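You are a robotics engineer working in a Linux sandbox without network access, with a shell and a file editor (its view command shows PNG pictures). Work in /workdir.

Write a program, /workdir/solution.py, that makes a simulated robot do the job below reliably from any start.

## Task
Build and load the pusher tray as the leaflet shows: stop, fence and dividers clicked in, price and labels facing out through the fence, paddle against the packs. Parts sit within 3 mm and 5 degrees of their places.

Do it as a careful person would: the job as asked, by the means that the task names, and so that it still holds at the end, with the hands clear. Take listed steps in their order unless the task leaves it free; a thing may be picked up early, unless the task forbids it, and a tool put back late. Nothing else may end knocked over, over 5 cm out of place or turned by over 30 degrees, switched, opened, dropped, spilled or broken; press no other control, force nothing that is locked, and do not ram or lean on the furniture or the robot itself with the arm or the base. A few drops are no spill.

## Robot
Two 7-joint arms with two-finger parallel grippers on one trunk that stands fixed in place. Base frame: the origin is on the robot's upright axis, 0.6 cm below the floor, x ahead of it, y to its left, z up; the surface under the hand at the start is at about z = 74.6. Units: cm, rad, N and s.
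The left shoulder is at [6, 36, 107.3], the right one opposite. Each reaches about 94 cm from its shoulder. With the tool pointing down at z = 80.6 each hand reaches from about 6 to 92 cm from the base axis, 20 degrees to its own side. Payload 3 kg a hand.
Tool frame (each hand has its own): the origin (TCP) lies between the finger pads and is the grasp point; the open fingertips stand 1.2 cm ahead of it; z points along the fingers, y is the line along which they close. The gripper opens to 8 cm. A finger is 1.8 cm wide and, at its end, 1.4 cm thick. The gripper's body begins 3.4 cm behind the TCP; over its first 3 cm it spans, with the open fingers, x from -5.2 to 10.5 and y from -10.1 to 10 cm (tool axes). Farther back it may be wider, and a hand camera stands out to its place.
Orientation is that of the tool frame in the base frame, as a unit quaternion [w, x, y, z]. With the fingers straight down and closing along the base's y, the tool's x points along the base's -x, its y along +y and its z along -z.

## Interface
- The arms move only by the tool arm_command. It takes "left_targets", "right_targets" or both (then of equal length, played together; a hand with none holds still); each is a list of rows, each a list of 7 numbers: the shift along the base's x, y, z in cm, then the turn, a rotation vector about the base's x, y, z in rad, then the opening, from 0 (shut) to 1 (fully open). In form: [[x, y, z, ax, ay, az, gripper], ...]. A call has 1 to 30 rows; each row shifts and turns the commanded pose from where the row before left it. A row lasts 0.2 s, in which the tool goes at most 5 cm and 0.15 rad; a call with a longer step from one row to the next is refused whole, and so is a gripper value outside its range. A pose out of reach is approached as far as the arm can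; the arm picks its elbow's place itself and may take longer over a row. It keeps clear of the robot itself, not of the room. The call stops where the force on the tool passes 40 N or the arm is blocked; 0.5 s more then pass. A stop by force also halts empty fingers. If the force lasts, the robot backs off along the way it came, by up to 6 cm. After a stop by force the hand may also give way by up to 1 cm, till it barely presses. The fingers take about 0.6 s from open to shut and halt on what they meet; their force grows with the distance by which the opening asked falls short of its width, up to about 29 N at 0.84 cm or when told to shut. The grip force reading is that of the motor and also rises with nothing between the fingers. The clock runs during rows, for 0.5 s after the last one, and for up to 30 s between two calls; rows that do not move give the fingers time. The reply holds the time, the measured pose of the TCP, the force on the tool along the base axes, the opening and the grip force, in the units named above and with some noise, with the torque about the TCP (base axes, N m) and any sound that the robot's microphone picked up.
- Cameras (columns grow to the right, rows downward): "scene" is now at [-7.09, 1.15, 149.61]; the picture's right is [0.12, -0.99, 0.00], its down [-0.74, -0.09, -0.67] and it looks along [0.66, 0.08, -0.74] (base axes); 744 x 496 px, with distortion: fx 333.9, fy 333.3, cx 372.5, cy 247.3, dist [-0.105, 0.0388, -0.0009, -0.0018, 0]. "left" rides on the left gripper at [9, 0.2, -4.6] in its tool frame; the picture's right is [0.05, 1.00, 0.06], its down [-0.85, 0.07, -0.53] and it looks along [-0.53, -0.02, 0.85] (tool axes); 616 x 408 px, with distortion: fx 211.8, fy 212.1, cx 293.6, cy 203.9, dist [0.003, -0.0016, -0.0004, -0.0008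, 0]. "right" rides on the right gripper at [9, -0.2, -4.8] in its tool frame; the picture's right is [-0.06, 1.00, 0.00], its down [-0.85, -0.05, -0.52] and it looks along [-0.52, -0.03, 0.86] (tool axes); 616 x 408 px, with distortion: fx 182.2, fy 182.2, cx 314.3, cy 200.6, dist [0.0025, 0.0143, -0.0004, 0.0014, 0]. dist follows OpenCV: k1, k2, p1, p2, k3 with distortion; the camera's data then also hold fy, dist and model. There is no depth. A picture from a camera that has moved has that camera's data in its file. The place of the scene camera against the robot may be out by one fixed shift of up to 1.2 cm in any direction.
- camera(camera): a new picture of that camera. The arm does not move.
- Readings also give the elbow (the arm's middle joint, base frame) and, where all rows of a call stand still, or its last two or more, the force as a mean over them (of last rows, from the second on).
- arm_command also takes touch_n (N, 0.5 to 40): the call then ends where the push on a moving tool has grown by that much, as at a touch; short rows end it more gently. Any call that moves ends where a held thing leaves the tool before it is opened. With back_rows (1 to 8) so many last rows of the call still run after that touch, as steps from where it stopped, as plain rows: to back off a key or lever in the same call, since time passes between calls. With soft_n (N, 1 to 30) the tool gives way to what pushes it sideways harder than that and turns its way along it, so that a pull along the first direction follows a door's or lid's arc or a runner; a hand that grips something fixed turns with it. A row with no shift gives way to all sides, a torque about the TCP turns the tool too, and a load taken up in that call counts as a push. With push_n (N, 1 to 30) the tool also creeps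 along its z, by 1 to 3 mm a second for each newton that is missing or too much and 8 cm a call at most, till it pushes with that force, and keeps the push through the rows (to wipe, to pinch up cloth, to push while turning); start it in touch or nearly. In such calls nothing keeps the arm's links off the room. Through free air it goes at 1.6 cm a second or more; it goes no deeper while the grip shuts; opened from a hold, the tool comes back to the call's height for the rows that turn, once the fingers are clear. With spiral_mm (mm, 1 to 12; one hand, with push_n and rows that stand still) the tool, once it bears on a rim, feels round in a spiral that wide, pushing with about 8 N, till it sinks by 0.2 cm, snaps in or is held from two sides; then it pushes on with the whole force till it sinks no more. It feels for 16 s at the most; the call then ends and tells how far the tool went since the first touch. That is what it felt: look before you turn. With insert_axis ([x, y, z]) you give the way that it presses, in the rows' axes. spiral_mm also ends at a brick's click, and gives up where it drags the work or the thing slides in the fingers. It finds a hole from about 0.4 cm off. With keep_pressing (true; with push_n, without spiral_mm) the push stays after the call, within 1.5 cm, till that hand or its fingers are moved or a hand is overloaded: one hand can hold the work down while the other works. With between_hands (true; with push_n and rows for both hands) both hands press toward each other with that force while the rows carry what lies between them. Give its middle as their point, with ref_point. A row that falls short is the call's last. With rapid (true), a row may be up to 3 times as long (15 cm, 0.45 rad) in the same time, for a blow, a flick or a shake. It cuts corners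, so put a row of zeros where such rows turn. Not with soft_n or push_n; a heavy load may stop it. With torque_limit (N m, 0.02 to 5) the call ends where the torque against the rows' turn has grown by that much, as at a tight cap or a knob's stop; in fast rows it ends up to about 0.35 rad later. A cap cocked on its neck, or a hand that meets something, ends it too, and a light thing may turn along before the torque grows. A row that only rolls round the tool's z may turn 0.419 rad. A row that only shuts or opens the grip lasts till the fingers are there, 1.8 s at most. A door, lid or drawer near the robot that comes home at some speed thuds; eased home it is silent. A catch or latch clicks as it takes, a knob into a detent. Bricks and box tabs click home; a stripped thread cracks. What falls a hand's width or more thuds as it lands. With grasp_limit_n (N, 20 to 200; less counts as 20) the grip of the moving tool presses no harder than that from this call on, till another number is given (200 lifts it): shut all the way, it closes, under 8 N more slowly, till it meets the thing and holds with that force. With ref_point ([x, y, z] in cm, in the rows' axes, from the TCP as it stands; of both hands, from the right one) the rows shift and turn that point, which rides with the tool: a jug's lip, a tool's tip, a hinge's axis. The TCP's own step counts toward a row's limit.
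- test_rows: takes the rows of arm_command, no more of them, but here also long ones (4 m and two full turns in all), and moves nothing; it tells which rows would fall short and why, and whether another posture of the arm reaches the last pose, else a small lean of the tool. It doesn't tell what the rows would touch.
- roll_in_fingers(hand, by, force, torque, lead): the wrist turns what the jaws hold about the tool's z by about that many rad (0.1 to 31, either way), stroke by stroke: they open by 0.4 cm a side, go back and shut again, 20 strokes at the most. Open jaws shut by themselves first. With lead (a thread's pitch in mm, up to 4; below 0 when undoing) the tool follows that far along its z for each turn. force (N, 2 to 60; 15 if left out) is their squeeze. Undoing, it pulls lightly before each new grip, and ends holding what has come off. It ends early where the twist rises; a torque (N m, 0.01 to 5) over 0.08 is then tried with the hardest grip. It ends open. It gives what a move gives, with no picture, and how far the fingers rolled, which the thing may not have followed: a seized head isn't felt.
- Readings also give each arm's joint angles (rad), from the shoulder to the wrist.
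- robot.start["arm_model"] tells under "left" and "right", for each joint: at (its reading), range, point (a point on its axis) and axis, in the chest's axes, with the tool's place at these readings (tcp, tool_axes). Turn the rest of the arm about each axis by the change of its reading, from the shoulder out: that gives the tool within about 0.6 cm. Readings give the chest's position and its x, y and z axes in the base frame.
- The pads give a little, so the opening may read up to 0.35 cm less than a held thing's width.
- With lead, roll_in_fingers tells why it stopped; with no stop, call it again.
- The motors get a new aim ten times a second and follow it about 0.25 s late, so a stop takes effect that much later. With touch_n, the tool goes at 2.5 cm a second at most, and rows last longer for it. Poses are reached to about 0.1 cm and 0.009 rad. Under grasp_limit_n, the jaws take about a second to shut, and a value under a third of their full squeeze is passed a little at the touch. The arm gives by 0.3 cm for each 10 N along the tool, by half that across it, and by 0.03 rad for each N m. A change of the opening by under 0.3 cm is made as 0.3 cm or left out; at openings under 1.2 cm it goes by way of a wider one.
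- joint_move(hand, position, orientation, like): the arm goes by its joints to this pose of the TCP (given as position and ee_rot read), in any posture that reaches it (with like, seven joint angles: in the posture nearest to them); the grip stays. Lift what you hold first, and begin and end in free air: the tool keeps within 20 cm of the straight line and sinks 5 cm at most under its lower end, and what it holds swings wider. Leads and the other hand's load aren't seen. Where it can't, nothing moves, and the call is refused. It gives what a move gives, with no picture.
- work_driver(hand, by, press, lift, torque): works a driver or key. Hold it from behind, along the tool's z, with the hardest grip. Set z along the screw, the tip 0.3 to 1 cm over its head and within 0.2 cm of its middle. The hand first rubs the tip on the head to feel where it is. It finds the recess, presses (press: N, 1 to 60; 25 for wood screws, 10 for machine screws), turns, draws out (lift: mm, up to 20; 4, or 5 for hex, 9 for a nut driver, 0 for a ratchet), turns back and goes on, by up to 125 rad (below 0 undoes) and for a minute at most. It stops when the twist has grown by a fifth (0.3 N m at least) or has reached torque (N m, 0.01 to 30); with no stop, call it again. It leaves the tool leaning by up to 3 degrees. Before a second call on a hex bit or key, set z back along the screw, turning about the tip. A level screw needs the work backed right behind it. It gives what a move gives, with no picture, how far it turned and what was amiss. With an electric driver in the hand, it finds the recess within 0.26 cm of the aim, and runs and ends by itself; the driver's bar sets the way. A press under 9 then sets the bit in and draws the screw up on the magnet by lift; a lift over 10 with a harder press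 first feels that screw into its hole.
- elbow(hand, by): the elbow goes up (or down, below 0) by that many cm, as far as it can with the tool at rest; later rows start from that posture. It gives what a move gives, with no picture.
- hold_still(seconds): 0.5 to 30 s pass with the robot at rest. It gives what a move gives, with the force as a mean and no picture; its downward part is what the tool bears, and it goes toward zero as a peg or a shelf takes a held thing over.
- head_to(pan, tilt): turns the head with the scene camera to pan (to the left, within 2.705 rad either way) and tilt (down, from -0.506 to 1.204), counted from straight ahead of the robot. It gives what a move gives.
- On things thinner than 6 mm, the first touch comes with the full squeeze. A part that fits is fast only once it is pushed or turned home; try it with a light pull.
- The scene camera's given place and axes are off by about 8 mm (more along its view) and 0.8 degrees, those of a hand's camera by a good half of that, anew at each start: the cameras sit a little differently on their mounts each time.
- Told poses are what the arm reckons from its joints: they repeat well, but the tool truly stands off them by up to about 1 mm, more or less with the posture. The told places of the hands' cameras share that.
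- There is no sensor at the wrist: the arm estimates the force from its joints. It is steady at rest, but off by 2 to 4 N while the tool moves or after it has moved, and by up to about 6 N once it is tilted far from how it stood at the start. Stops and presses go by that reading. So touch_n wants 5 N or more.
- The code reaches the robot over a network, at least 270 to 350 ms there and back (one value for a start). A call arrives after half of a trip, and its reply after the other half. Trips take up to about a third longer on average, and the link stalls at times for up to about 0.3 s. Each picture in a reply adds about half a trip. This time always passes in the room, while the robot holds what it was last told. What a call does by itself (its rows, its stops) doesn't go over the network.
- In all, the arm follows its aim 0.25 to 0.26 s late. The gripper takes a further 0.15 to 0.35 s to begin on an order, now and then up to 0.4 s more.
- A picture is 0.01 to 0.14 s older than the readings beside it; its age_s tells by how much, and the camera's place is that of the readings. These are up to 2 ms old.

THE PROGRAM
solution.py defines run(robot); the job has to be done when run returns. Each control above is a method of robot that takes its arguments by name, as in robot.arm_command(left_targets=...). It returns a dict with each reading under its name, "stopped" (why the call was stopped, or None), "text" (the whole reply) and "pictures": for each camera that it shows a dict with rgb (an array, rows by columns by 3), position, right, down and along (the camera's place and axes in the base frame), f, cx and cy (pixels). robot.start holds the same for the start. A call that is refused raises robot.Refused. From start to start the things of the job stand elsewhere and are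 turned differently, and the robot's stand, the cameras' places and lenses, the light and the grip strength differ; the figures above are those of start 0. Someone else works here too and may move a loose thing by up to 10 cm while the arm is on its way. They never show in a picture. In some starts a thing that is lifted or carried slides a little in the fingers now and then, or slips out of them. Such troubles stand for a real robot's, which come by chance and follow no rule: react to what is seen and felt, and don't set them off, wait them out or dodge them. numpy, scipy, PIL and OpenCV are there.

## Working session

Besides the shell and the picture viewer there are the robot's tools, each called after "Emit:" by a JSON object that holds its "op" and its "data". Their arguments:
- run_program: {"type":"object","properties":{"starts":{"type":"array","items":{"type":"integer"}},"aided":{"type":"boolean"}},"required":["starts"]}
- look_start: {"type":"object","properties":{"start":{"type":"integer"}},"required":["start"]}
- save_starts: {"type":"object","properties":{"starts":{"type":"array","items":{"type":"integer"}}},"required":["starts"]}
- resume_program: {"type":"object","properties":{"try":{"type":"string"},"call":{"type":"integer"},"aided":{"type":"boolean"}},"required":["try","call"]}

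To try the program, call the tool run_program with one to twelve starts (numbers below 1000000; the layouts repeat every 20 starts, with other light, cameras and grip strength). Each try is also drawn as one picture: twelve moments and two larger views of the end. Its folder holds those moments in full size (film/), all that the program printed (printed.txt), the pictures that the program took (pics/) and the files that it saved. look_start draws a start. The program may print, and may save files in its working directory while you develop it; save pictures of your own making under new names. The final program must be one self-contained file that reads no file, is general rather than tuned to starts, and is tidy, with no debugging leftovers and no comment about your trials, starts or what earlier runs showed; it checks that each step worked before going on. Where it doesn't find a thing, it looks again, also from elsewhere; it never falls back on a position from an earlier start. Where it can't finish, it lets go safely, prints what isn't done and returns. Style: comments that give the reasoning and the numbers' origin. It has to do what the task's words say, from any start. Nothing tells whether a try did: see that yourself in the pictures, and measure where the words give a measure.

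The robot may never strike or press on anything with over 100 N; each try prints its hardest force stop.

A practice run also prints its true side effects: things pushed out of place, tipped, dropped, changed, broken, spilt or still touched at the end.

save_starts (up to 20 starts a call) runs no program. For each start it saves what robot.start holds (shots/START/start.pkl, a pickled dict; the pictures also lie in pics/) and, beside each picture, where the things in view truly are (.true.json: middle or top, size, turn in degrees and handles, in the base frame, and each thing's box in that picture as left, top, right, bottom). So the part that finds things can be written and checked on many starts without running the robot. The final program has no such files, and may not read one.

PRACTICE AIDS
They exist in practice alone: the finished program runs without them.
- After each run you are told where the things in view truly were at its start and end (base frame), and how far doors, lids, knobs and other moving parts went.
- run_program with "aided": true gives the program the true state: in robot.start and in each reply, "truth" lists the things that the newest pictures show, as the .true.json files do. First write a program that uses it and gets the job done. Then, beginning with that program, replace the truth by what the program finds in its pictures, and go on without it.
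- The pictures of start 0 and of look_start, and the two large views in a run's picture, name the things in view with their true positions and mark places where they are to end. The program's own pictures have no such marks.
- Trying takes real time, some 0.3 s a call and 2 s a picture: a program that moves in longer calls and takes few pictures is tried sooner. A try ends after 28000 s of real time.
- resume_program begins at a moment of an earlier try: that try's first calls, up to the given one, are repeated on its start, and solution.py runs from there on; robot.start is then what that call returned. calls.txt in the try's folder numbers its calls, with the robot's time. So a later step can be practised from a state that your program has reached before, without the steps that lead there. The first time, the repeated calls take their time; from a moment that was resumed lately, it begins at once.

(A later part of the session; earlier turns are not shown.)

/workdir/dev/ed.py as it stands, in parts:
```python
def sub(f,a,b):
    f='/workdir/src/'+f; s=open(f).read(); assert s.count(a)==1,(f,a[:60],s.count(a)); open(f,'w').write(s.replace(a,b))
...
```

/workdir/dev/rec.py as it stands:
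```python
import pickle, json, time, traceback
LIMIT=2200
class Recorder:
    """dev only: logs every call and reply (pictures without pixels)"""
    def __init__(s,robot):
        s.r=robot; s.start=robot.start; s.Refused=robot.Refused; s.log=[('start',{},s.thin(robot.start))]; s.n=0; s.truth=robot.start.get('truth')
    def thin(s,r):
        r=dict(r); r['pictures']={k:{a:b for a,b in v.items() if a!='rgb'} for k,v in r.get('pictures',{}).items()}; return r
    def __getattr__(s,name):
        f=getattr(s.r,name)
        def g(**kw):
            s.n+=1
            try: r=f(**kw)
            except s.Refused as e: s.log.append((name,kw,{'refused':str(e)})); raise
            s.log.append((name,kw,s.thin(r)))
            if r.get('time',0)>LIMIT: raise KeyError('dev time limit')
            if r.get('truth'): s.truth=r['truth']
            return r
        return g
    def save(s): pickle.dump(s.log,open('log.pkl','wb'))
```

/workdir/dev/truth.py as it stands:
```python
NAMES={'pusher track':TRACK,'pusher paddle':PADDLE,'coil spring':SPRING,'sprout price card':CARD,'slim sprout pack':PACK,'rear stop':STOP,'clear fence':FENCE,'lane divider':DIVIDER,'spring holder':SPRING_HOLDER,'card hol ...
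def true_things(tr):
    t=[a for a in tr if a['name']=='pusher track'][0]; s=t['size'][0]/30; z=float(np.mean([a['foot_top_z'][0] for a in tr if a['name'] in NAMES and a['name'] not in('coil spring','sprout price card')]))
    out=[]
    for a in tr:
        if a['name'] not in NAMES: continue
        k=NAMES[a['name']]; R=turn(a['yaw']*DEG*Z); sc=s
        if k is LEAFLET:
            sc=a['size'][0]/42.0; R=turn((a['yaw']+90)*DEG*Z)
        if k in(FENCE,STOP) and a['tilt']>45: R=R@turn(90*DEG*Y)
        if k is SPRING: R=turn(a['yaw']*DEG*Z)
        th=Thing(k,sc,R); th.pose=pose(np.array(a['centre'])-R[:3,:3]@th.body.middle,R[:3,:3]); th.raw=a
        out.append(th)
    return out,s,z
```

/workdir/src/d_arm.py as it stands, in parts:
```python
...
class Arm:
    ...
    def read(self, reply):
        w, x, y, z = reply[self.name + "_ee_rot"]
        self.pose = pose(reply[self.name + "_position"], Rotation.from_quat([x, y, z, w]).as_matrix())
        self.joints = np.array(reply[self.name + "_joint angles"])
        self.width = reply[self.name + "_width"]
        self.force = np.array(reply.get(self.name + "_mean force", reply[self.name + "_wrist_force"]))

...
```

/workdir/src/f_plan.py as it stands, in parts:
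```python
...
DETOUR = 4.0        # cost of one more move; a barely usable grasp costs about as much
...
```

```bash
cd /workdir && wc -l src/*.py && cat dev/build.sh && grep -n "def nudges" -A75 src/*.py | head -140
```

```text
   149 src/a_geom.py
   181 src/b_parts.py
   427 src/c_vision.py
   237 src/d_arm.py
   207 src/e_room.py
   211 src/f_plan.py
   393 src/g_eyes.py
   328 src/h_hands.py
   218 src/i_job.py
  2351 total
#!/bin/sh
cd /workdir; for f in src/*.py dev/truth.py dev/rec.py dev/wrap.py $@; do cat $f; echo; echo; done > solution.py; python -m py_compile solution.py
src/f_plan.py:170:def nudges(room, thing):
src/f_plan.py-171-    """How fingertips on a thing's top can move it, as (their poses in a frame, that frame's path, drawback)."""
src/f_plan.py-172-    if thing.kind is PACK and abs(thing.pose[2, 1]) > 0.8:
src/f_plan.py-173-        # On its face a pack is too wide for the jaws, but fingertips can roll it over an edge till it tips, at
src/f_plan.py-174-        # about 60 degrees. Its foot skids once the push is 19 degrees off upright. So the tips bear first with their
src/f_plan.py-175-        # outer side, 0.3 inside the edge's rounding of 0.7, and then with their inner side; at last they go straight down.
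src/f_plan.py-176-        upward, half = np.sign(thing.pose[2, 1]) * Y, thing.body.high - thing.body.middle
src/f_plan.py-177-        for outward, drawback in ((-Z, 0), (X, DETOUR), (-X, DETOUR)):
src/f_plan.py-178-            edge, path = thing.pose @ pose(thing.body.middle + half * (outward - upward) - 0.7 * outward,
src/f_plan.py-179-                                           np.c_[outward, np.cross(upward, outward), upward]), []
src/f_plan.py-180-            for angle in np.arange(0, 49, 8) * DEG:
src/f_plan.py-181-                ahead = np.clip(angle, 8 * DEG, 24 * DEG) - angle
src/f_plan.py-182-                side = shift(0.9 * np.sign(ahead))
src/f_plan.py-183-                path.append(edge @ turn(angle * Y) @ shift(-1.2, 0, 2 * half[1]) @ side @ turn(ahead * Y) @ inverse(side))
src/f_plan.py-184-            yield presses_on(np.eye(4), (0, 180), (0,)), path + [up(-far, path[-1]) for far in (0.7, 1.4, 2.1)], drawback
src/f_plan.py-185-    heights = carry(thing.pose, thing.body.corners)[:, 2]
src/f_plan.py-186-    top, drags = np.r_[thing.middle[:2], heights.max()], []
src/f_plan.py-187-    lengths = (4,) if room.propped(thing, room.besides(thing)) else (4, 8, 14)      # what it lies on may come along
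src/f_plan.py-188-    for angle, length in itertools.product(np.arange(0, 360, 20) * DEG, lengths):
src/f_plan.py-189-        path = [pose(turn(angle * Z)[:3, 0] * far) @ thing.pose for far in np.linspace(0, length, 8)]
src/f_plan.py-190-        gaps, overhang = room.gaps_at(thing, path), room.overhang(carry(path[-1], thing.body.middle))
src/f_plan.py-191-        if gaps.min() > min(gaps[0], 0.4) - 0.15 and overhang < max(room.overhang(thing.middle) - 2, -1.5):
src/f_plan.py-192-            drags.append((path, 4 * DETOUR + room.crowding(thing, path[-1]) - gaps[-1] + max(overhang, 0)))
src/f_plan.py-193-    for path, drawback in sorted(drags, key=lambda drag: drag[1])[:4]:
src/f_plan.py-194-        yield presses_on(inverse(thing.pose) @ pose(top), leans=(-20, 0, 20)), path, drawback
src/f_plan.py-195-
src/f_plan.py-196-
src/f_plan.py-197-def card_costs(room, card, places, goal):
src/f_plan.py-198-    """For each place of the card, the cost of taking it to the goal in one move, packs aside."""
src/f_plan.py-199-    grasps, packs = Grasps(pinches_of(card)), room.of_kind(PACK)
src/f_plan.py-200-    costs = grasp_costs(room, card, grasps, places, packs) + grasp_costs(room, card, grasps, [goal], packs)
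src/f_plan.py-201-    return costs.min(axis=(1, 2))
src/f_plan.py-202-
src/f_plan.py-203-
src/f_plan.py-204-def within_one_reach(room, card, goal):
src/f_plan.py-205-    return np.isfinite(card_costs(room, card, [card.pose @ way for way, _ in ways_to_take(card)], goal)).any()
src/f_plan.py-206-
src/f_plan.py-207-
src/f_plan.py-208-def handing_places(room, card, goal):
src/f_plan.py-209-    """Places for the card's holder from which one hand can take the card to the goal, with their costs."""
src/f_plan.py-210-    places = room.resting_places(card.base)
src/f_plan.py-211-    return places, card_costs(room, card, [T @ inverse(card.base.pose) @ card.pose for T in places], goal)
```

```bash
cd /workdir && python - <<'E'
exec(open('dev/ed.py').read())
sub('f_plan.py',"for outward, drawback in ((-Z, 0), (X, DETOUR), (-X, DETOUR)):","for outward in (X, -X):")
sub('f_plan.py',"for far in (0.7, 1.4, 2.1)], drawback","for far in (0.7, 1.4, 2.1)], 0")
sub('f_plan.py',"can roll it over an edge till it tips, at","can roll it over a long edge till it tips, at")
E
cat src/h_hands.py src/i_job.py; cat dev/drop.py dev/wrap.py
```

```text
# ---------------------------------------------------------------------------------------------
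# Handling: taking, carrying, setting down and pressing
# ---------------------------------------------------------------------------------------------

GENTLE, FIRM = 20, 200      # limits of the grip's force: the least there is, and none
OVER = 2.5          # a load is looked at this far above the highest thing that it is to pass
PROUD = 0.42        # till it is pressed, a part stands up to 0.3 above its socket's floor; on the rim, 0.6


class Hands:
    def __init__(self, room, eyes):
        self.room, self.eyes = room, eyes
        self.misses = collections.Counter()     # how often each part has not gone into its seat

    def clear_above(self, tool, least=4):
        """The tool pose raised till the whole hand is above anything that may stand on the table."""
        centres, radii = hand_balls(tool, OPEN)
        return up(max(self.room.table + TALLEST + 0.5 - (centres[..., 2] - radii).min(), least), tool)

    def back_off(self):
        """After a mishap: note what has slipped out, and lift the hands off whatever they are near."""
        room = self.room
        for arm in room.arms:
            if arm.load and not arm.holding():
                room.lost.append(arm.load)
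                arm.load = None
            if not arm.load and arm.width < OPEN - 0.5:
                arm.set_opening(min(arm.width + 1.5, OPEN))
            if arm.pose[2, 3] < room.table + 2 * TALLEST and room.passing_gaps(arm, [arm.pose], arm.joints)[0] < 1:
                arm.feel(up(3.5, arm.aim), step=0.4, force=12)

    def opening_for(self, tool, thing, width, spare):
        """The widest opening, up to so much more than the thing's width, that its neighbours allow."""
        openings = np.minimum(width + np.linspace(spare, SLACK, 5), OPEN)
        gaps = self.room.gaps_to([t for t in self.room.things if t is not thing], *hand_balls([tool] * 5, openings))
        return openings[np.argmax(gaps >= min(0.4, gaps[-1] - 0.01))]

    def still_there(self, arm, thing):
        """Look whether the thing and its neighbours are as planned; find them again if they are not."""
        view, planned = self.eyes.picture(arm), thing.pose
        lost = [other for other in self.eyes.strayed(view) if other is not thing.carrier]
        # From some sides a thing's edges hardly show; then its colour has to do.
        if not self.eyes.confirm(thing, [view]) and agreement(thing, [view], self.room.besides(thing)) < 0.6:
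            lost.append(thing)
        distance, angle = thing.off(planned)
        if not lost and distance < 1 and angle < 12 * DEG:
            return True
        self.room.lost += lost
        arm.go(self.clear_above(arm.aim), pace=0.5)
        self.eyes.find_lost()
        return False

    def grip(self, thing, move):
        """Shut the fingers on the thing. Tells whether it was still where the move was planned for."""
        room, arm, held = self.room, move.arm, self.room.holder(thing)
        # The hand comes in as steeply as its pads allow, from where the fingertips are 1 cm clear of the thing.
        closing = move.grasp[:3, 1]
        back = unit(thing.pose[2, :3] - closing * (thing.pose[2, :3] @ closing))
        near = pose(back * max(((thing.body.corners - move.grasp[:3, 3]) @ back).max() + FINGERTIP + 1, 2)) @ move.grasp
        if not held:
            room.park(room.other(arm))
        arm.opening = OPEN
        room.bring(arm, self.clear_above(thing.pose @ near, 1.5), [thing.pose @ move.grasp])
        if not held and not self.still_there(arm, thing):
            return False
        touched = False
        if apart(arm.aim, thing.pose @ near)[0] > 2:
            touched = arm.feel(thing.pose @ near, step=0.5, force=8)
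            if not touched and not self.still_there(arm, thing):
                return False
        tool = thing.pose @ move.grasp
        if not touched:
            arm.opening = self.opening_for(tool, thing, move.width, 2.4)
            arm.go(thing.pose @ near, pace=0.3)
            lying = thing.kind is DIVIDER and move.width > 1    # it is so low that the fingers need all the depth there is
            if arm.feel(arm.aim_for(up(-0.5 * lying, tool)), step=0.25):
                touched = arm.pose[2, 3] > tool[2, 3] + 0.35 + 0.3 * lying
                arm.go(up(0.1, arm.aim))
        if not touched:
            if thing.kind is CARD:      # a thin thing would be met with the full squeeze
                arm.set_opening(1.2)
            arm.set_opening(0, grasp_limit_n=GENTLE if thing.kind is PACK else FIRM)
        note("grip", thing, None, touched, arm.width, move.width, *step_between(tool, arm.pose)[:3])  # DEV
        if touched or not max(move.width - 0.45, move.width / 3) < arm.width < move.width + 0.2:
            arm.shunned.append(tool)
            room.lost += [] if held else [thing]
            raise Trouble(f"the fingers missed the {thing.kind.name}")
        # The jaws have centred and squared the thing between them.
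        arm.hold = pose((inverse(arm.pose) @ tool)[:3, 3] * [1, 0, 1]) @ move.hold
        arm.load, arm.gripped, thing.base = thing, arm.width, None
        return True

    def fetch(self, thing, goals, lift=3.5):
        """Get the thing into a hand that can take it to a goal; goals() gives them and their drawbacks."""
        room = self.room
        for _ in range(10):
            held = room.holder(thing)
            move = plan(room, thing, *goals(), room.movable_for(thing))
            if not move:
                if not held and thing.kind is not CARD:
                    self.nudge(thing)
                raise Trouble(f"there is no way to take the {thing.kind.name} to its place as it lies")
            note("plan", thing, None, plan.cost[0], move.arm.side, move.final, len(move.blockers))  # DEV
            in_the_way = [arm.load for arm in room.arms if arm.load not in (None, thing)] + move.blockers
            if in_the_way:
                self.set_aside(in_the_way[0])
                continue
            if not held:
                if not self.grip(thing, move):
                    continue
                move.arm.go(up(lift, move.arm.aim), pace=0.2)
                move.arm.check_load()
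            if move.final:
                return move
            (self.hand_over if move.taker else self.set_down)(move)
        raise Trouble(f"could not get hold of the {thing.kind.name}")

    def set_aside(self, thing):
        def goals():
            places = self.room.resting_places(thing)
            return places, [self.room.crowding(thing, T) + 2 * DETOUR * (1 - T[2, 2]) for T in places]     # best upright

        self.set_down(self.fetch(thing, goals))

    def get_rid_of_load(self, arm):
        """Leave the load on a free spot, or failing that on whatever is under it."""
        try:
            self.set_aside(arm.load)
        except Trouble:
            if arm.load:
                arm.feel(up(self.room.table - arm.aim[2, 3], arm.aim), step=0.3)
                self.release(arm, arm.load.pose)

    def tool_for(self, arm, place, short=0.2):
        """The tool pose that puts the load at that place, or little short of it, however it now sits in the fingers."""
        tool, grasp = place @ inverse(arm.hold), Grasps([(inverse(arm.hold), arm.width - SLACK / 2, 0)])
        costs = grasp_costs(self.room, arm.load, grasp, [up(short, place)])
        if np.isinf(costs[0, self.room.arms.index(arm), 0]) or apart(arm.pose, tool)[1] > 25 * DEG:
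            raise Trouble(f"the {arm.load.kind.name} does not sit in the fingers as planned")
        return tool

    def set_down(self, move):
        room, arm, thing = self.room, move.arm, move.arm.load
        tool = move.place @ inverse(arm.hold)
        room.bring(arm, up(OVER, tool), [tool])
        self.eyes.measure_load(arm, self.eyes.views_at_hand(arm, arm.load), with_track=False)
        tool = self.tool_for(arm, move.place, short=1.5)
        room.make_way(arm, [tool])
        arm.go(up(OVER - 0.5, tool), pace=0.3)
        if not arm.feel(up(0.5, tool), step=0.3):
            arm.feel(arm.aim_for(up(-1.5, tool)))
        note("down", thing, None, arm.pose[2, 3] - tool[2, 3])  # DEV
        if arm.pose[2, 3] > tool[2, 3] + 1.5:
            arm.shunned.append(tool)
            raise Trouble(f"something lies where the {thing.kind.name} was to be set down")
        self.release(arm, move.place)

    def hand_over(self, move):
        arm, thing = move.arm, move.arm.load
        self.room.bring(arm, move.place @ inverse(arm.hold))
        if not self.eyes.measure_load(arm, self.eyes.views_at_hand(arm, arm.load), with_track=False):
            arm.shunned.append(arm.pose)
            raise Trouble(f"the {thing.kind.name} is not to be made out in the fingers")
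        self.grip(thing, move.taker)
        arm.load = None
        arm.set_opening(OPEN)
        arm.go(arm.aim @ shift(z=-7), pace=0.3)

    def release(self, arm, place, base=None):
        """Let go of the load, which then lies at that place, and take the hand up."""
        arm.check_load()
        thing, arm.load = arm.load, None
        thing.base = base
        self.room.move(thing, place)
        arm.set_opening(self.opening_for(arm.pose, thing, arm.width, 1.6))
        self.lift_off(arm)

    def lift_off(self, arm):
        arm.go(up(2, arm.aim), pace=0.15)
        self.room.make_way(arm, [self.clear_above(arm.aim)])
        arm.go(self.clear_above(arm.aim), pace=0.5)

    def hold_over(self, arm, base, seat, depth):
        """Bring the load above its seat in the base, and measure both with both hands' cameras."""
        room, eyes, watcher = self.room, self.eyes, self.room.other(arm)
        for _ in range(3):
            tool = base.pose @ seat @ inverse(arm.hold)
            room.bring(arm, up(depth + OVER, tool), [up(depth, tool)])
            views = eyes.views_at_hand(arm, arm.load)
            if not eyes.confirm(room.track, views):
                eyes.search(room.track, eyes.area(room.track.middle, 14, 14, 1), views)
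            elif not eyes.measure_load(arm, views, with_track=True):
                watcher.shunned.append(watcher.pose)
            elif np.linalg.norm((base.pose @ seat @ inverse(arm.hold) - tool)[:2, 3]) < 3:
                if base is not room.track:
                    eyes.confirm(base, views)
                return
        raise Trouble(f"the {arm.load.kind.name} is not to be made out in the fingers")

    def lower_into(self, arm, place, depth, across):
        """Lower the load, by feel, that deep between its guides to its place.

        If it has landed on their rim more than once, it is tried a little aside along across, its own axis.
        """
        load = arm.load
        aside = (0, 0, 0.12, -0.12, 0.24, -0.24)[self.misses[load] % 6]
        tool = pose(aside * place[:3, :3] @ across) @ self.tool_for(arm, place)
        self.room.make_way(arm, [up(depth, tool), up(depth / 2, tool), tool])
        arm.go(up(depth + OVER - 0.5, tool), pace=0.3)

        def height():
            arm.check_load()
            return arm.pose[2, 3] - tool[2, 3]

        touched = arm.feel(arm.aim_for(up(depth + 0.5, tool)), step=0.4)
        if not touched:
            arm.settle(up(depth + 0.5, tool))
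            touched = depth > 1.5 and (arm.feel(arm.aim_for(up(depth - 0.7, tool)))
                                       or arm.feel(arm.aim_for(up(0.5, tool)), step=0.35))
        touched = touched or arm.feel(arm.aim_for(up(-0.8, tool)))
        note("lower", load, None, aside, *step_between(tool, arm.pose)[:3], touched)  # DEV
        if PROUD < height() < depth + 0.35:     # any higher, it must have slid down in the fingers
            self.wiggle(arm)
            arm.feel(up(-height() - 0.5, arm.aim))
            note("wiggled", load, None, *step_between(tool, arm.pose)[:3])  # DEV
        if height() > PROUD or height() < -0.35 and self.misses[load] < 2:
            self.misses[load] += 1
            arm.go(up(max(depth + 0.6 - height(), 0.5), arm.aim), pace=0.15)
            raise Trouble(f"the {load.kind.name} does not go into its seat")

    def wiggle(self, arm):
        """Friction can hold a part on the bevel of its seat: circle and twist by a millimetre, under about 3 N."""
        about, twist = pose(arm.load.middle), 0.12 / arm.load.body.radius
        start = up(-0.12, arm.aim)
        arm.go(*[shift(0.12 * np.cos(a), 0.12 * np.sin(a)) @ about @ turn(twist * np.sin(1.5 * a) * Z) @ inverse(about) @ start
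                 for a in np.arange(0, 720, 45) * DEG], start)

    def reach(self, thing, options):
        """Choose where the shut fingertips go, from options (their poses in a frame, that frame's path, drawback).

        Gives the arm, and the tool's poses along the path.
        """
        room, choices, loose = self.room, [], self.room.movable_for(thing)
        moving_too = [t for t in room.things if t.base is thing or thing.kind is PADDLE and t.kind is PACK and t.base]
        for grasps, path, drawback in options:
            costs = drawback + sum(grasp_costs(room, thing, grasps, places, movable, slant=0.7).max(axis=0, initial=0)
                                   for places, movable in ((path[:1], loose), (path[1:], loose + moving_too)))
            costs += [[np.dot(apart(arm.pose, path[0] @ T), (0.002, 0.1)) for T in grasps.tools] for arm in room.arms]
            arm, grasp = np.unravel_index(costs.argmin(), costs.shape)
            choices.append((costs.min(), room.arms[arm], [T @ grasps.tools[grasp] for T in path]))
        cost, arm, tools = min(choices, key=lambda choice: choice[0], default=[np.inf] * 3)
        note("reach", thing, None, cost)  # DEV
        if np.isinf(cost):
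            raise Trouble(f"no hand can get at the {thing.kind.name}")
        for pack in loose:
            if room.gaps_to([pack], *hand_balls(tools, SLACK)).min() < BRUSHING:
                self.set_aside(pack)
        return arm, tools

    def touch(self, arm, tools):
        """Set the shut fingertips down at the first of these tool poses. Tells how much too high they met something."""
        arm.opening = 0
        self.room.bring(arm, up(OVER, tools[0]), tools)
        if not arm.feel(arm.aim_for(up(0.5, tools[0])), step=0.4):
            arm.feel(arm.aim_for(up(-0.8, tools[0])))
        note("touch", None, None, *step_between(tools[0], arm.pose)[:3])  # DEV
        return arm.pose[2, 3] - tools[0][2, 3]

    def push_paddle(self, paddle, to):
        """Push the paddle along the rail to that x."""
        room, eyes, track = self.room, self.eyes, self.room.track
        side = np.sign(room.along(paddle) - to)
        point = ON_PLATE if side < 0 else ON_SPRING if any(t.base is paddle for t in room.things) else ON_CUP
        path = [paddle.pose, track.pose @ shift(to, 0, SLAB_TOP * track.scale)]
        arm, tools = self.reach(paddle, [(Grasps(pushes_on(paddle, point)), path, 0)])
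        arm.opening = 0
< truncated lines 277-322 >
...out 1 cm for 28 N, so each step adds some 6 N; the robot stops at 40 N.
            for _ in range(7):
                if clicked() or arm.force[2] > 32 or arm.go(up(-0.22, arm.aim)):
                    break
        note("pressed", thing, None, clicked(), *arm.force, *step_between(tool, arm.pose)[:3])  # DEV
        arm.go(up(1, tool), pace=0.15)
        arm.go(self.clear_above(tool), pace=0.5)
# ---------------------------------------------------------------------------------------------
# The job, in the leaflet's order
# ---------------------------------------------------------------------------------------------

TRIES = 10
UNREADABLE = ValueError, IndexError, cv2.error      # what the arithmetic raises on pictures that show nothing of a thing
NEAR_ENOUGH = 0.3, 5 * DEG      # as the task has it
PADDLE_WITHIN = 0.13, 3 * DEG   # the packs go by the paddle
PACK_WITHIN = 0.2, 4 * DEG      # while they can still be taken out again


class Job:
    def __init__(self, robot):
        self.robot = robot
        self.room = Room([Arm(robot, name, self.listen) for name in ("left", "right")], 74.2)
        self.eyes = Eyes(robot, self.room)
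        self.hands = Hands(self.room, self.eyes)
        self.clicked = False    # whether the part last put in has been heard to click
        self.seats = {}         # each part in the tray, with its seat in its base
        self.homes = {}         # each holder that was moved, with where it stood
        self.surveys = 0

    def listen(self, reply):
        self.clicked |= any(sound in str(reply.get("heard")) for sound in ("snap", "click"))
        for arm in self.room.arms:
            arm.read(reply)
            if arm.holding():
                self.room.move(arm.load, arm.pose @ arm.hold)

    def steps(self):
        return [("find the parts", self.survey),
                ("slide the paddle on", self.fit_paddle),
                ("put the spring in", self.fit_spring),
                ("click the fence in", self.click_in, FENCE, FENCE_SEAT),
                ("click the stop in", self.click_in, STOP, STOP_SEAT),
                ("put the price card in", self.fit_card),
                ("leave the card's holder where it was", self.put_holder_back),
                ("click the first divider in", self.click_in, DIVIDER, DIVIDER_SEATS[0]),
                ("click the second divider in", self.click_in, DIVIDER, DIVIDER_SEATS[1]),
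                ("push the paddle back", self.move_paddle, PADDLE_BACK),
                ("load the front pack", self.load_front_pack),
                ("load the rear pack", self.load_rear_pack),
                ("load the middle pack", self.load_middle_pack),
                ("push the paddle against the packs", self.move_paddle, PADDLE_SEAT),
                ("find every part in its place", self.inspect)]

    def attempt(self, step, *arguments):
        """Do a step, starting over from what is then seen whenever it goes wrong. Tells whether it is done."""
        for _ in range(TRIES):
            try:
                self.eyes.find_lost()
                step(*arguments)
                return True
            except (Trouble, self.robot.Refused, *UNREADABLE) as trouble:
                print(f"Trouble: {trouble}")
                self.hands.back_off()
        return False

    def finish(self):
        """Leave whatever is still held on the table, and take the hands away."""
        for arm in self.room.arms:
            if arm.load:
                self.hands.get_rid_of_load(arm)
        for arm in self.room.arms:
            self.room.park(arm)

    def survey(self):
        room, eyes = self.room, self.eyes
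        for arm in room.arms:       # first above the leaflet's height, wherever it may stand
            arm.go(pose((min(arm.aim[0, 3], 52), arm.aim[1, 3], 112), arm.aim[:3, :3]))
            room.park(arm)
        eyes.find_track_and_leaflet()
        self.surveys += 1
        views = eyes.calibrate(self.surveys - 1)
        page = carry(room.things[1].pose, room.things[1].look.points)
        eyes.find_leaflet([room.things[1].middle], sorted(views, key=lambda view: -view.sees(page).mean())[:7])
        eyes.find_parts(views)
        note("survey", None, None)  # DEV

    def next_part(self, kind):
        """The part of that kind to go on with: one that has been begun, else the nearest to the track."""
        parts = [part for part in self.room.of_kind(kind) if part not in self.seats]
        return min(parts, key=lambda part: (not self.room.holder(part), self.room.track.gap(part.middle)))

    def lies_in(self, part, base, seat, within=NEAR_ENOUGH):
        return not self.room.holder(part) and np.less(part.off(base.pose @ seat), within).all()

    def bring_over(self, part, base, seat, depth):
        """Hold the part above its seat. Gives the arm, and the place, as the part is turned to go there."""
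        move = self.hands.fetch(part, lambda: ([base.pose @ seat @ way for way in part.kind.ways], 0))
        seat = min((seat @ way for way in part.kind.ways), key=lambda T: apart(base.pose @ T, move.place)[1])
        self.hands.hold_over(move.arm, base, seat, depth)
        return move.arm, base.pose @ seat

    def put_in(self, part, base, seat, depth, across):
        """Set the part into a seat of that depth, unless it is there already."""
        if not self.lies_in(part, base, seat):
            arm, place = self.bring_over(part, base, seat, depth)
            self.clicked = False
            self.hands.lower_into(arm, place, depth, across)
            self.hands.release(arm, place, base)
        part.base = base

    def check(self, part, base, seat, within=NEAR_ENOUGH):
        """Make sure that the part is in its seat; before it counts as amiss, it is looked at from more sides."""
        room, eyes = self.room, self.eyes
        part.base = base
        views = [eyes.picture(arm) for arm in room.arms if not arm.parked()]
        for sights in ([], [(part.middle, bearing, 55, 22) for bearing in (-50, 10, 70)]):
            views += eyes.sweep(eyes.nearer_arm(part.middle), sights) if sights else []
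            seen = eyes.confirm(part, views)
            note("check", part, None, seen, *part.off(base.pose @ seat))  # DEV
            if seen and self.lies_in(part, base, seat, within):
                self.seats[part] = seat
                return
        if not seen:
            room.lost.append(part)
        raise Trouble(f"the {part.kind.name} is not in its seat")

    def fit_paddle(self):
        """Set the paddle down behind the rail, and push it on."""
        room, paddle = self.room, self.room.of_kind(PADDLE)[0]
        entry = paddle.sized(PADDLE_ENTRY)
        in_line = shift(min(room.along(paddle), entry[0, 3]), 0, entry[2, 3])
        self.put_in(paddle, room.track, in_line if self.lies_in(paddle, room.track, in_line) else entry, 0, X)
        self.move_paddle(PADDLE_SEAT, (0.25, 3 * DEG))

    def move_paddle(self, seat, within=PADDLE_WITHIN):
        room, paddle = self.room, self.room.of_kind(PADDLE)[0]
        seat = paddle.sized(seat)
        if abs(room.along(paddle) - seat[0, 3]) > within[0] / 2:
            self.hands.push_paddle(paddle, seat[0, 3])
        self.check(paddle, room.track, seat, within)

    def fit_spring(self):
        spring, paddle = self.next_part(SPRING), self.room.of_kind(PADDLE)[0]
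        seat = spring.sized(SPRING_IN_PADDLE)
        self.put_in(spring, paddle, seat, CUP_DEPTH, Y)
        self.check(spring, paddle, seat)

    def click_in(self, kind, seat):
        """Set a part into its socket, let go and press it home: in the middle, and if need be toward the ends."""
        part = self.next_part(kind)
        along, across = (X, Y) if kind is DIVIDER else (Y, X)
        self.put_in(part, self.room.track, part.sized(seat), SLAB_TOP - SOCKET_FLOOR, across)
        top = part.body.corners[part.body.corners[:, 2] > part.body.high[2] - 0.01]
        for share in (0, 0.6, -0.6):
            if not self.clicked:
                self.hands.press(part, top.mean(axis=0) + share * (top @ along).max() * along, lambda: self.clicked)
        if not self.clicked:
            part.base = None
            self.room.lost.append(part)
            raise Trouble(f"the {kind.name} did not click")
        self.seats[part], self.clicked = part.sized(seat), False

    def fit_card(self):
        room, hands, card = self.room, self.hands, self.next_part(CARD)
        seat = card.sized(CARD_SEAT)
        if card.base and card.base.kind is CARD_HOLDER:
            under_way = room.holder(card.base)
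            if not under_way and not self.eyes.read_card(card):
                room.lost.append(card)
                raise Trouble("the price card is not to be read")
            # A card can't be laid down for the other hand, but it can be taken there in its holder.
            if under_way or not within_one_reach(room, card, room.track.pose @ seat):
                self.homes.setdefault(card.base, card.base.pose)
                hands.set_down(hands.fetch(card.base, lambda: handing_places(room, card, room.track.pose @ seat)))
        self.put_in(card, room.track, seat, SLOT_DEPTH * card.scale, Y)
        self.check(card, room.track, seat)

    def put_holder_back(self):
        for holder, home in self.homes.items():
            self.hands.set_down(self.hands.fetch(holder, lambda: ([home], 0)))

    def load_pack(self, x, clear=0.0):
        """Stand a pack in the lane at that x. It is lowered so far clear of the fence or paddle, and then moved up."""
        pack, track = self.next_part(PACK), self.room.track
        seat, depth = pack.sized(PACK_SEATS[0]), LANE_DEPTH * pack.scale
        seat[0, 3] = x
        if not self.lies_in(pack, track, seat, PACK_WITHIN):
            arm, place = self.bring_over(pack, track, shift(clear) @ seat, depth)
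            self.hands.lower_into(arm, place, depth, Y)
            tool = track.pose @ seat @ inverse(arm.hold)
            tool[2, 3] = arm.pose[2, 3] + 0.08
            arm.go(up(0.15, arm.aim), tool, pace=0.04)
            arm.settle(tool)
            self.hands.release(arm, track.pose @ seat, track)
        self.check(pack, track, seat, PACK_WITHIN)

    def packs_in_lane(self):
        return sorted((part for part in self.seats if part.kind is PACK), key=self.room.along)

    def load_front_pack(self):
        self.load_pack(PACK_SEATS[0][0, 3] * self.room.track.scale, 0.5)

    def load_rear_pack(self):
        paddle = self.room.of_kind(PADDLE)[0]
        self.load_pack(self.room.along(paddle) - PACK_TO_PADDLE * paddle.scale - 0.05, -0.5)

    def load_middle_pack(self):
        self.load_pack(np.mean([self.room.along(pack) for pack in self.packs_in_lane()]))

    def inspect(self):
        """Look over the parts that are not clicked fast."""
        self.seats.update((pack, pack.sized(seat)) for pack, seat in zip(self.packs_in_lane(), PACK_SEATS))
        for part, seat in self.seats.items():
            if part.kind in (SPRING, PACK):
                self.check(part, part.base, seat)


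def run(robot):
    job = Job(robot)
    steps = job.steps()
    while steps and job.attempt(*steps[0][1:]):
        steps.pop(0)
    job.room.lost.clear()
    job.attempt(job.finish)
    print("Not done: " + "; ".join(name for name, *_ in steps) if steps else "The tray is built and loaded.")
# dev only: lets loads fall, to practise the recovery
LIMIT=3800; P_DROP={'price card':0,'card holder':0,'pack':.6,'divider':.7}; P_ELSE=.35; MOST=1
_ti=Arm.take_in; _gr=Hands.grip; _D={'n':collections.Counter()}
def _g(self,thing,move):
    ok=_gr(self,thing,move)
    rng=_D.setdefault('rng',np.random.default_rng(int(abs(self.room.track.pose[0,3]*1e4))))
    move.arm.drop_in=None
    if ok and _D['n'][thing]<MOST and rng.random()<P_DROP.get(thing.kind.name,P_ELSE): move.arm.drop_in=int(rng.choice([1,2,2,3,3,4]))
    return ok
def _t(self,reply):
    s=_ti(self,reply)
    if not s and self.holding() and getattr(self,'drop_in',None):
        self.drop_in-=1
        if not self.drop_in:
            _D['n'][self.load]+=1; print('INJECT',self.load.kind.name,np.round(self.load.middle,1))
            self.robot.arm_command(**{self.name+'_targets':[[0]*6+[min(1,(self.width+.5)/8)]]})
            self.listen(self.robot.arm_command(**{self.name+'_targets':[[0]*7]*4})); self.listen(self.robot.hold_still(seconds=1))
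            self.aim=self.pose; return 'injected drop'
    return s
Hands.grip=_g; Arm.take_in=_t
# ---- dev wrapper: log, compare with the truth where given (never used for control)
import sys
_run=run; _J={}
_init=Job.__init__
def _i(self,robot): _J['job']=self; _init(self,robot)
Job.__init__=_i
_print=print
def print(*a):
    t=' '.join(map(str,a))
    if isinstance(sys.exc_info()[1],UNREADABLE): t='CRASHLET '+traceback.format_exc()[-900:].replace('\n','|')
    _J['f'].write('%4d !!! %s\n'%(_calls(),t)); _J['f'].flush(); _J['last']=t[:90]
def _calls(): return sum(1 for l in _J['r'].log if l[0] not in('test_rows','start'))
def _true():
    tr=_J['r'].truth
    if not tr: return []
    for a in tr:
        if a['name']=='pusher track': _J['tr']=a
    return true_things([a for a in tr if a['name']!='pusher track']+[_J['tr']])[0] if 'tr' in _J else []
def _err(th):
    c=[t for t in _true() if t.kind is th.kind]
    if not c: return ''
    t=min(c,key=lambda t:np.linalg.norm(t.middle-th.middle))
    return ' err(%.2f %.2f %.2f|%.0f t%d)'%(*(th.middle-t.middle),th.off(t.pose)[1]/DEG,t.raw['tilt'])
def note(what,thing,seen,*v):
    t=[l[2]['time'] for l in _J['r'].log[-6:] if 'time' in l[2]]
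    s='%4d %5.0f %-8s %-13s'%(_calls(),t[-1] if t else 0,what,thing.kind.name if thing else '')
    if seen: s+=' sup %.2f'%seen.support+(' mer %.2f'%seen.merit if what=='search' else ' moved %.2f %.1f'%(seen.off(thing.pose)[0],seen.off(thing.pose)[1]/DEG))+_err(seen)
    _J['f'].write(s+' '+' '.join('%.2f'%x for x in v)+'\n'); _J['f'].flush()
    job=_J['job']; _J['states'].append((len(_J['r'].log),_calls(),what,job.room.things.index(thing) if thing in job.room.things else None,_state(job),seen.pose if seen else None))
def _state(job):
    R=job.room; ix=lambda t:R.things.index(t) if t in R.things else None
    return dict(things=[(t.kind.name,t.scale,t.pose,ix(t.base)) for t in R.things],table=R.table,footing=R.footing,unseen=R.unseen,cams={n:c.error for n,c in job.eyes.cameras.items()},
        arms=[(ix(a.load),a.hold,a.gripped,a.aim,a.opening) for a in R.arms],seats={ix(t):s for t,s in job.seats.items()})
_att=Job.attempt
def _a(self,step,*a): note('STEP '+step.__name__,None,None,time.process_time()); _save(); return _att(self,step,*a)
Job.attempt=_a
def _save(): _J['r'].save(); pickle.dump(_J['states'],open('states.pkl','wb'))
def run(robot):
    _J.update(r=Recorder(robot),f=open('notes.txt','w'),states=[])
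    try: _run(_J['r'])
    except Exception: print('CRASH',traceback.format_exc()[-900:].replace('\n','|'))
    _print(_J['last'])
    note('END',None,None,time.process_time()); _save()
```

```bash
cd /workdir && cp -r src tmp/src_033 && sh dev/build.sh dev/drop.py && grep -n "TEST\|INSET" src/*.py; cat dev/tr.sh; cat dev/end.py
```

```text
#!/bin/sh
# tr.sh RUN : troubles, compact
for d in /workdir/runs/$1_*; do echo "== ${d##*start}: $(grep '!!!' $d/notes.txt | sed 's/!!! //; s/Trouble: //; s/the //g; s/  */ /g; s/there is no way to take \(.*\) to its place.*/no way \1/; s/stopped in row.*held thing left.*/REAL DROP/; s/\(Not done: [^;]*\).*/\1/' | grep -v 'injected drop' | cut -c1-${2:-70} | paste -sd';')"; done
# final true offsets (track frame) in aided runs
exec(open('/workdir/dev/lib.py').read())
for d in sorted(glob.glob('/workdir/runs/'+sys.argv[1]+'_*')):
    log=pickle.load(open(d+'/log.pkl','rb')); last={}
    for n,kw,r in log:
        by={}
        for a in r.get('truth') or []: by.setdefault(a['name'],[]).append(a)
        last.update(by)
    if 'pusher track' not in last: continue
    th,s,z=true_things([a for v in last.values() for a in v]); tr=[t for t in th if t.kind is TRACK][0]
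    f,st=[[t for t in th if t.kind is k][0] for k in(FENCE,STOP)]
    v=st.middle-f.middle; T=pose(tr.pose[:3,3])@turn(np.arctan2(v[1],v[0])*Z)
    o=d.split('/')[-1]+' s%.2f'%s
    for k,seats in((PADDLE,[PADDLE_SEAT]),(CARD,[CARD_SEAT]),(PACK,PACK_SEATS)):
        ts=sorted([t for t in th if t.kind is k],key=lambda t:carry(inverse(T),t.middle)[0])
        for t,se in zip(ts,seats):
            p=T@t.sized(se); e=T[:3,:3].T@(t.middle-carry(p,t.body.middle)); o+=' |%s %5.2f %5.2f %3.0f'%(k.name[-4:],e[0],e[1],t.off(p)[1]/DEG)
    if abs(e[0])<1: print(o)
```

Emit:
{"op": "run_program", "data": {"starts": [6,7,8,10,2,3], "aided": true}}

```text
start 6: the program ran to its end; ended at 1831 s after 762 calls; force stops 0; side effects: none; picture: runs/033_start6/film.png
truly, at the start (base frame, cm): pusher track middle [56.0, 1.2, 75.1], turned -81.0 degrees; pusher paddle middle [59.6, -26.7, 77.9], turned 53.0 degrees; coil spring middle [45.4, -30.8, 76.2], turned 90.0 degrees; sprout price card middle [52.7, 25.9, 77.4], turned -92.0 degrees; slim sprout pack middle [60.3, 24.8, 79.1], turned 93.0 degrees; slim sprout pack middle [34.5, -29.5, 79.1], turned -90.0 degrees; slim sprout pack middle [53.0, 39.8, 79.1], turned -60.0 degrees; rear stop middle [59.2, -36.0, 74.9], turned 40.0 degrees; clear fence middle [36.3, 19.7, 74.7], turned 153.0 degrees; lane divider middle [37.0, -9.1, 76.9], turned -95.0 degrees; lane divider middle [43.7, -0.3, 76.9], turned -85.0 degrees; spring holder middle [45.4, -30.8, 74.9], turned -90.0 degrees; card holder middle [52.5, 25.9, 74.9], turned -92.0 degrees; leaflet middle [81.0, 5.5, 87.1], turned -93.0 degrees
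truly, at the end (base frame, cm): pusher track middle [56.1, 1.2, 75.1], turned -80.0 degrees; pusher paddle middle [57.6, -7.5, 79.2], turned -80.0 degrees; coil spring middle [57.8, -8.3, 78.1], turned 100.0 degrees; sprout price card middle [53.7, 15.8, 79.1], turned -170.0 degrees; slim sprout pack middle [65.9, -33.4, 79.1], turned -179.0 degrees; slim sprout pack middle [56.8, 2.5, 78.6], turned -168.0 degrees; slim sprout pack middle [53.0, 39.8, 79.1], turned -60.0 degrees; rear stop middle [58.2, -11.2, 76.5], turned 100.0 degrees; clear fence middle [53.6, 15.8, 77.1], turned -80.0 degrees; lane divider middle [50.2, 1.5, 77.6], turned -80.0 degrees; lane divider middle [61.6, 3.5, 77.6], turned -80.0 degrees
Not done: load the front pack; load the rear pack; load the middle pack; push the paddle a

start 7: the program ran to its end; ended at 1978 s after 882 calls; force stops 4, the hardest at 46 N; side effects: none; picture: runs/033_start7/film.png
truly, at the start (base frame, cm): pusher track middle [48.0, -9.2, 74.1], turned -93.0 degrees; pusher paddle middle [51.7, -31.0, 76.8], turned 113.0 degrees; coil spring middle [40.5, -34.7, 75.2], turned 95.0 degrees; sprout price card middle [33.4, -34.8, 76.3], turned -68.0 degrees; slim sprout pack middle [55.5, 12.9, 78.0], turned 0.0 degrees; slim sprout pack middle [49.0, 22.0, 78.0], turned 23.0 degrees; slim sprout pack middle [57.9, 34.4, 78.0], turned -110.0 degrees; rear stop middle [32.6, 16.7, 74.0], turned -120.0 degrees; clear fence middle [60.3, -40.1, 73.7], turned 97.0 degrees; lane divider middle [28.0, -13.9, 75.9], turned -91.0 degrees; lane divider middle [32.4, -4.5, 75.9], turned -92.0 degrees; spring holder middle [40.5, -34.7, 74.0], turned -85.0 degrees; leaflet middle [71.5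, -5.4, 85.5], turned -92.0 degrees; card holder middle [33.2, -34.8, 74.0], turned -68.0 degrees
truly, at the end (base frame, cm): pusher track middle [48.0, -9.2, 74.1], turned -93.0 degrees; pusher paddle middle [47.8, -12.7, 78.1], turned -93.0 degrees; coil spring middle [47.8, -13.4, 77.0], turned 87.0 degrees; sprout price card middle [48.8, 5.0, 78.0], turned 177.0 degrees; slim sprout pack middle [48.8, 1.7, 80.0], turned 177.0 degrees; slim sprout pack middle [48.1, -7.7, 80.0], turned 177.0 degrees; slim sprout pack middle [48.3, -3.0, 80.0], turned 177.0 degrees; rear stop middle [47.3, -21.3, 75.5], turned -93.0 degrees; clear fence middle [48.8, 5.0, 76.0], turned -93.0 degrees; lane divider middle [42.5, -7.6, 76.6], turned -93.0 degrees; lane divider middle [53.6, -8.3, 76.6], turned -93.0 degrees; plum middle [43.5, 85.4, 76.1], turned -10.0 degrees; plum middle [50.3, 85.4, 76.1], turned 81.0 degrees
The tray is built and loaded.

start 8: the program ran to its end; ended at 1578 s after 670 calls; force stops 0; side effects: none; picture: runs/033_start8/film.png
truly, at the start (base frame, cm): pusher track middle [51.4, 3.5, 74.0], turned -93.0 degrees; pusher paddle middle [60.3, -15.4, 76.4], turned -35.0 degrees; coil spring middle [50.5, -25.3, 74.9], turned 88.0 degrees; sprout price card middle [39.4, -25.3, 75.9], turned -120.0 degrees; slim sprout pack middle [74.4, 28.4, 77.5], turned 124.0 degrees; slim sprout pack middle [53.6, 25.0, 77.5], turned 88.0 degrees; slim sprout pack middle [60.0, 40.9, 77.5], turned 44.0 degrees; rear stop middle [38.9, 28.1, 73.8], turned 40.0 degrees; clear fence middle [58.1, -42.2, 73.6], turned 41.0 degrees; lane divider middle [34.5, 5.6, 75.6], turned -101.0 degrees; lane divider middle [39.8,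 1.1, 75.6], turned -83.0 degrees; spring holder middle [50.5, -25.3, 73.8], turned -92.0 degrees; card holder middle [39.2, -25.2, 73.8], turned -120.0 degrees; leaflet middle [82.3, -3.4, 86.7], turned -98.0 degrees
truly, at the end (base frame, cm): pusher track middle [51.4, 3.5, 74.0], turned -93.0 degrees; pusher paddle middle [51.3, 0.3, 77.5], turned -93.0 degrees; coil spring middle [51.3, -0.4, 76.6], turned 87.0 degrees; sprout price card middle [52.0, 16.4, 77.5], turned 178.0 degrees; slim sprout pack middle [74.4, 28.4, 77.5], turned 124.0 degrees; slim sprout pack middle [53.6, 25.0, 77.5], turned 88.0 degrees; slim sprout pack middle [60.0, 40.9, 77.5], turned 44.0 degrees; rear stop middle [50.9, -7.5, 75.2], turned -93.0 degrees; clear fence middle [52.0, 16.4, 75.7], turned -93.0 degrees; lane divider middle [34.2, -4.4, 73.5], turned -84.0 degrees; lane divider middle [56.5, 4.4, 76.2], turned 87.0 degrees
Not done: click the second divider in; push the paddle back; load the front pack; load the

start 10: the program ran to its end; ended at 1766 s after 876 calls; force stops 0; side effects: none; picture: runs/033_start10/film.png
truly, at the start (base frame, cm): pusher track middle [64.5, 7.7, 75.4], turned -86.0 degrees; pusher paddle middle [77.0, 27.0, 77.9], turned 5.0 degrees; coil spring middle [63.4, -25.2, 76.4], turned 84.0 degrees; sprout price card middle [62.9, 33.8, 77.4], turned -137.0 degrees; slim sprout pack middle [73.0, -17.0, 79.0], turned -135.0 degrees; slim sprout pack middle [55.7, 45.7, 79.0], turned -133.0 degrees; slim sprout pack middle [54.8, -19.0, 79.0], turned -65.0 degrees; rear stop middle [74.1, -36.8, 75.3], turned -112.0 degrees; clear fence middle [46.6, 23.4, 75.1], turned 100.0 degrees; lane divider middle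 [50.2, -2.9, 77.1], turned -97.0 degrees; lane divider middle [54.7, 3.0, 77.1], turned -89.0 degrees; spring holder middle [63.4, -25.2, 75.3], turned -96.0 degrees; card holder middle [63.0, 33.7, 75.3], turned -137.0 degrees
truly, at the end (base frame, cm): pusher track middle [64.5, 7.8, 75.4], turned -86.0 degrees; pusher paddle middle [64.7, 4.4, 79.1], turned -85.0 degrees; coil spring middle [64.8, 3.7, 78.1], turned 95.0 degrees; sprout price card middle [63.6, 20.9, 79.0], turned -176.0 degrees; slim sprout pack middle [63.8, 18.1, 80.9], turned -176.0 degrees; slim sprout pack middle [64.1, 13.4, 80.9], turned -175.0 degrees; slim sprout pack middle [64.3, 9.0, 80.9], turned -175.0 degrees; rear stop middle [65.3, -3.5, 76.7], turned 94.0 degrees; clear fence middle [63.6, 20.9, 77.2], turned 94.0 degrees; lane divider middle [59.3, 8.5, 77.7], turned -86.0 degrees; lane divider middle [69.5, 9.3, 77.7], turned -86.0 degrees
The tray is built and loaded.

start 2: the program ran to its end; ended at 2042 s after 904 calls; force stops 1, the hardest at 43 N; side effects: none; picture: runs/033_start2/film.png
truly, at the start (base frame, cm): pusher track middle [55.9, -15.9, 74.5], turned -109.0 degrees; pusher paddle middle [74.0, 26.7, 77.0], turned -111.0 degrees; coil spring middle [48.8, -38.5, 75.5], turned 89.0 degrees; sprout price card middle [58.8, -38.3, 76.6], turned 76.0 degrees; slim sprout pack middle [71.8, 5.0, 78.2], turned 64.0 degrees; slim sprout pack middle [54.7, 7.2, 78.2], turned -51.0 degrees; slim sprout pack middle [34.6, -30.9, 78.2], turned 78.0 degrees; rear stop middle [64.3, -46.1, 74.3], turned 111.0 degrees; clear fence middle [44.5, 6.9, 74.1], turned -59.0 degrees; lane divider middle [37.0, -12.0, 76.2], turned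 -86.0 degrees; lane divider middle [43.4, -15.5, 76.2], turned -108.0 degrees; spring holder middle [48.8, -38.5, 74.3], turned -91.0 degrees; card holder middle [58.9, -38.4, 74.3], turned 76.0 degrees; leaflet middle [84.7, -22.9, 87.6], turned -96.0 degrees
truly, at the end (base frame, cm): pusher track middle [54.5, -15.2, 74.5], turned -103.0 degrees; pusher paddle middle [53.8, -18.4, 78.2], turned -103.0 degrees; coil spring middle [53.6, -19.0, 77.2], turned 77.0 degrees; sprout price card middle [57.5, -1.9, 78.1], turned 167.0 degrees; slim sprout pack middle [54.8, -13.8, 80.1], turned 167.0 degrees; slim sprout pack middle [56.7, -4.8, 80.1], turned 167.0 degrees; slim sprout pack middle [55.8, -9.4, 80.1], turned 167.0 degrees; rear stop middle [52.0, -26.5, 75.8], turned -102.0 degrees; clear fence middle [57.5, -2.0, 76.3], turned 77.0 degrees; lane divider middle [49.6, -12.9, 76.8], turned -103.0 degrees; lane divider middle [59.9, -15.2, 76.8], turned -103.0 degrees; plum middle [60.7, 78.1, 76.5], turned -16.0 degrees; spring holder middle [49.1, -38.5, 74.3], turned -94.0 degrees
The tray is built and loaded.

start 3: the program ran to its end; ended at 2237 s after 1042 calls; force stops 0; side effects: none; picture: runs/033_start3/film.png
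truly, at the start (base frame, cm): pusher track middle [72.9, -3.4, 75.6], turned 102.0 degrees; pusher paddle middle [83.4, -32.8, 78.4], turned 178.0 degrees; coil spring middle [62.7, -25.3, 76.7], turned -81.0 degrees; sprout price card middle [79.2, 40.5, 77.9], turned 66.0 degrees; slim sprout pack middle [79.9, 24.1, 79.7], turned -103.0 degrees; slim sprout pack middle [70.6, 23.8, 79.7], turned 140.0 degrees; slim sprout pack middle [53.2, -30.7, 79.7], turned -132.0 degrees; rear stop middle [63.5, -39.6, 75.5], turned -93.0 degrees; clear fence middle [56.6, 22.9, 75.2], turned -40.0 degrees; lane divider middle [48.9, 7.1, 77.5], turned -88.0 degrees; lane divider middle [55.2, -4.2, 77.5], turned -90.0 degrees; spring holder middle [62.7, -25.3, 75.5], turned -82.0 degrees; card holder middle [79.4, 40.4, 75.5], turned 66.0 degrees
truly, at the end (base frame, cm): pusher track middle [72.9, -3.4, 75.6], turned 102.0 degrees; pusher paddle middle [72.2, 0.2, 79.7], turned 101.0 degrees; coil spring middle [72.1, 1.0, 78.7], turned -79.0 degrees; sprout price card middle [76.0, -17.8, 79.6], turned 12.0 degrees; slim sprout pack middle [74.3, -9.6, 81.8], turned 11.0 degrees; slim sprout pack middle [75.2, -14.7, 81.8], turned 13.0 degrees; slim sprout pack middle [73.2, -4.8, 81.8], turned 11.0 degrees; rear stop middle [70.3, 9.0, 77.1], turned 102.0 degrees; clear fence middle [76.0, -17.8, 77.6], turned 102.0 degrees; lane divider middle [78.8, -3.4, 78.1], turned -78.0 degrees; lane divider middle [67.5, -5.8, 78.1], turned -78.0 degrees
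The tray is built and loaded.
```

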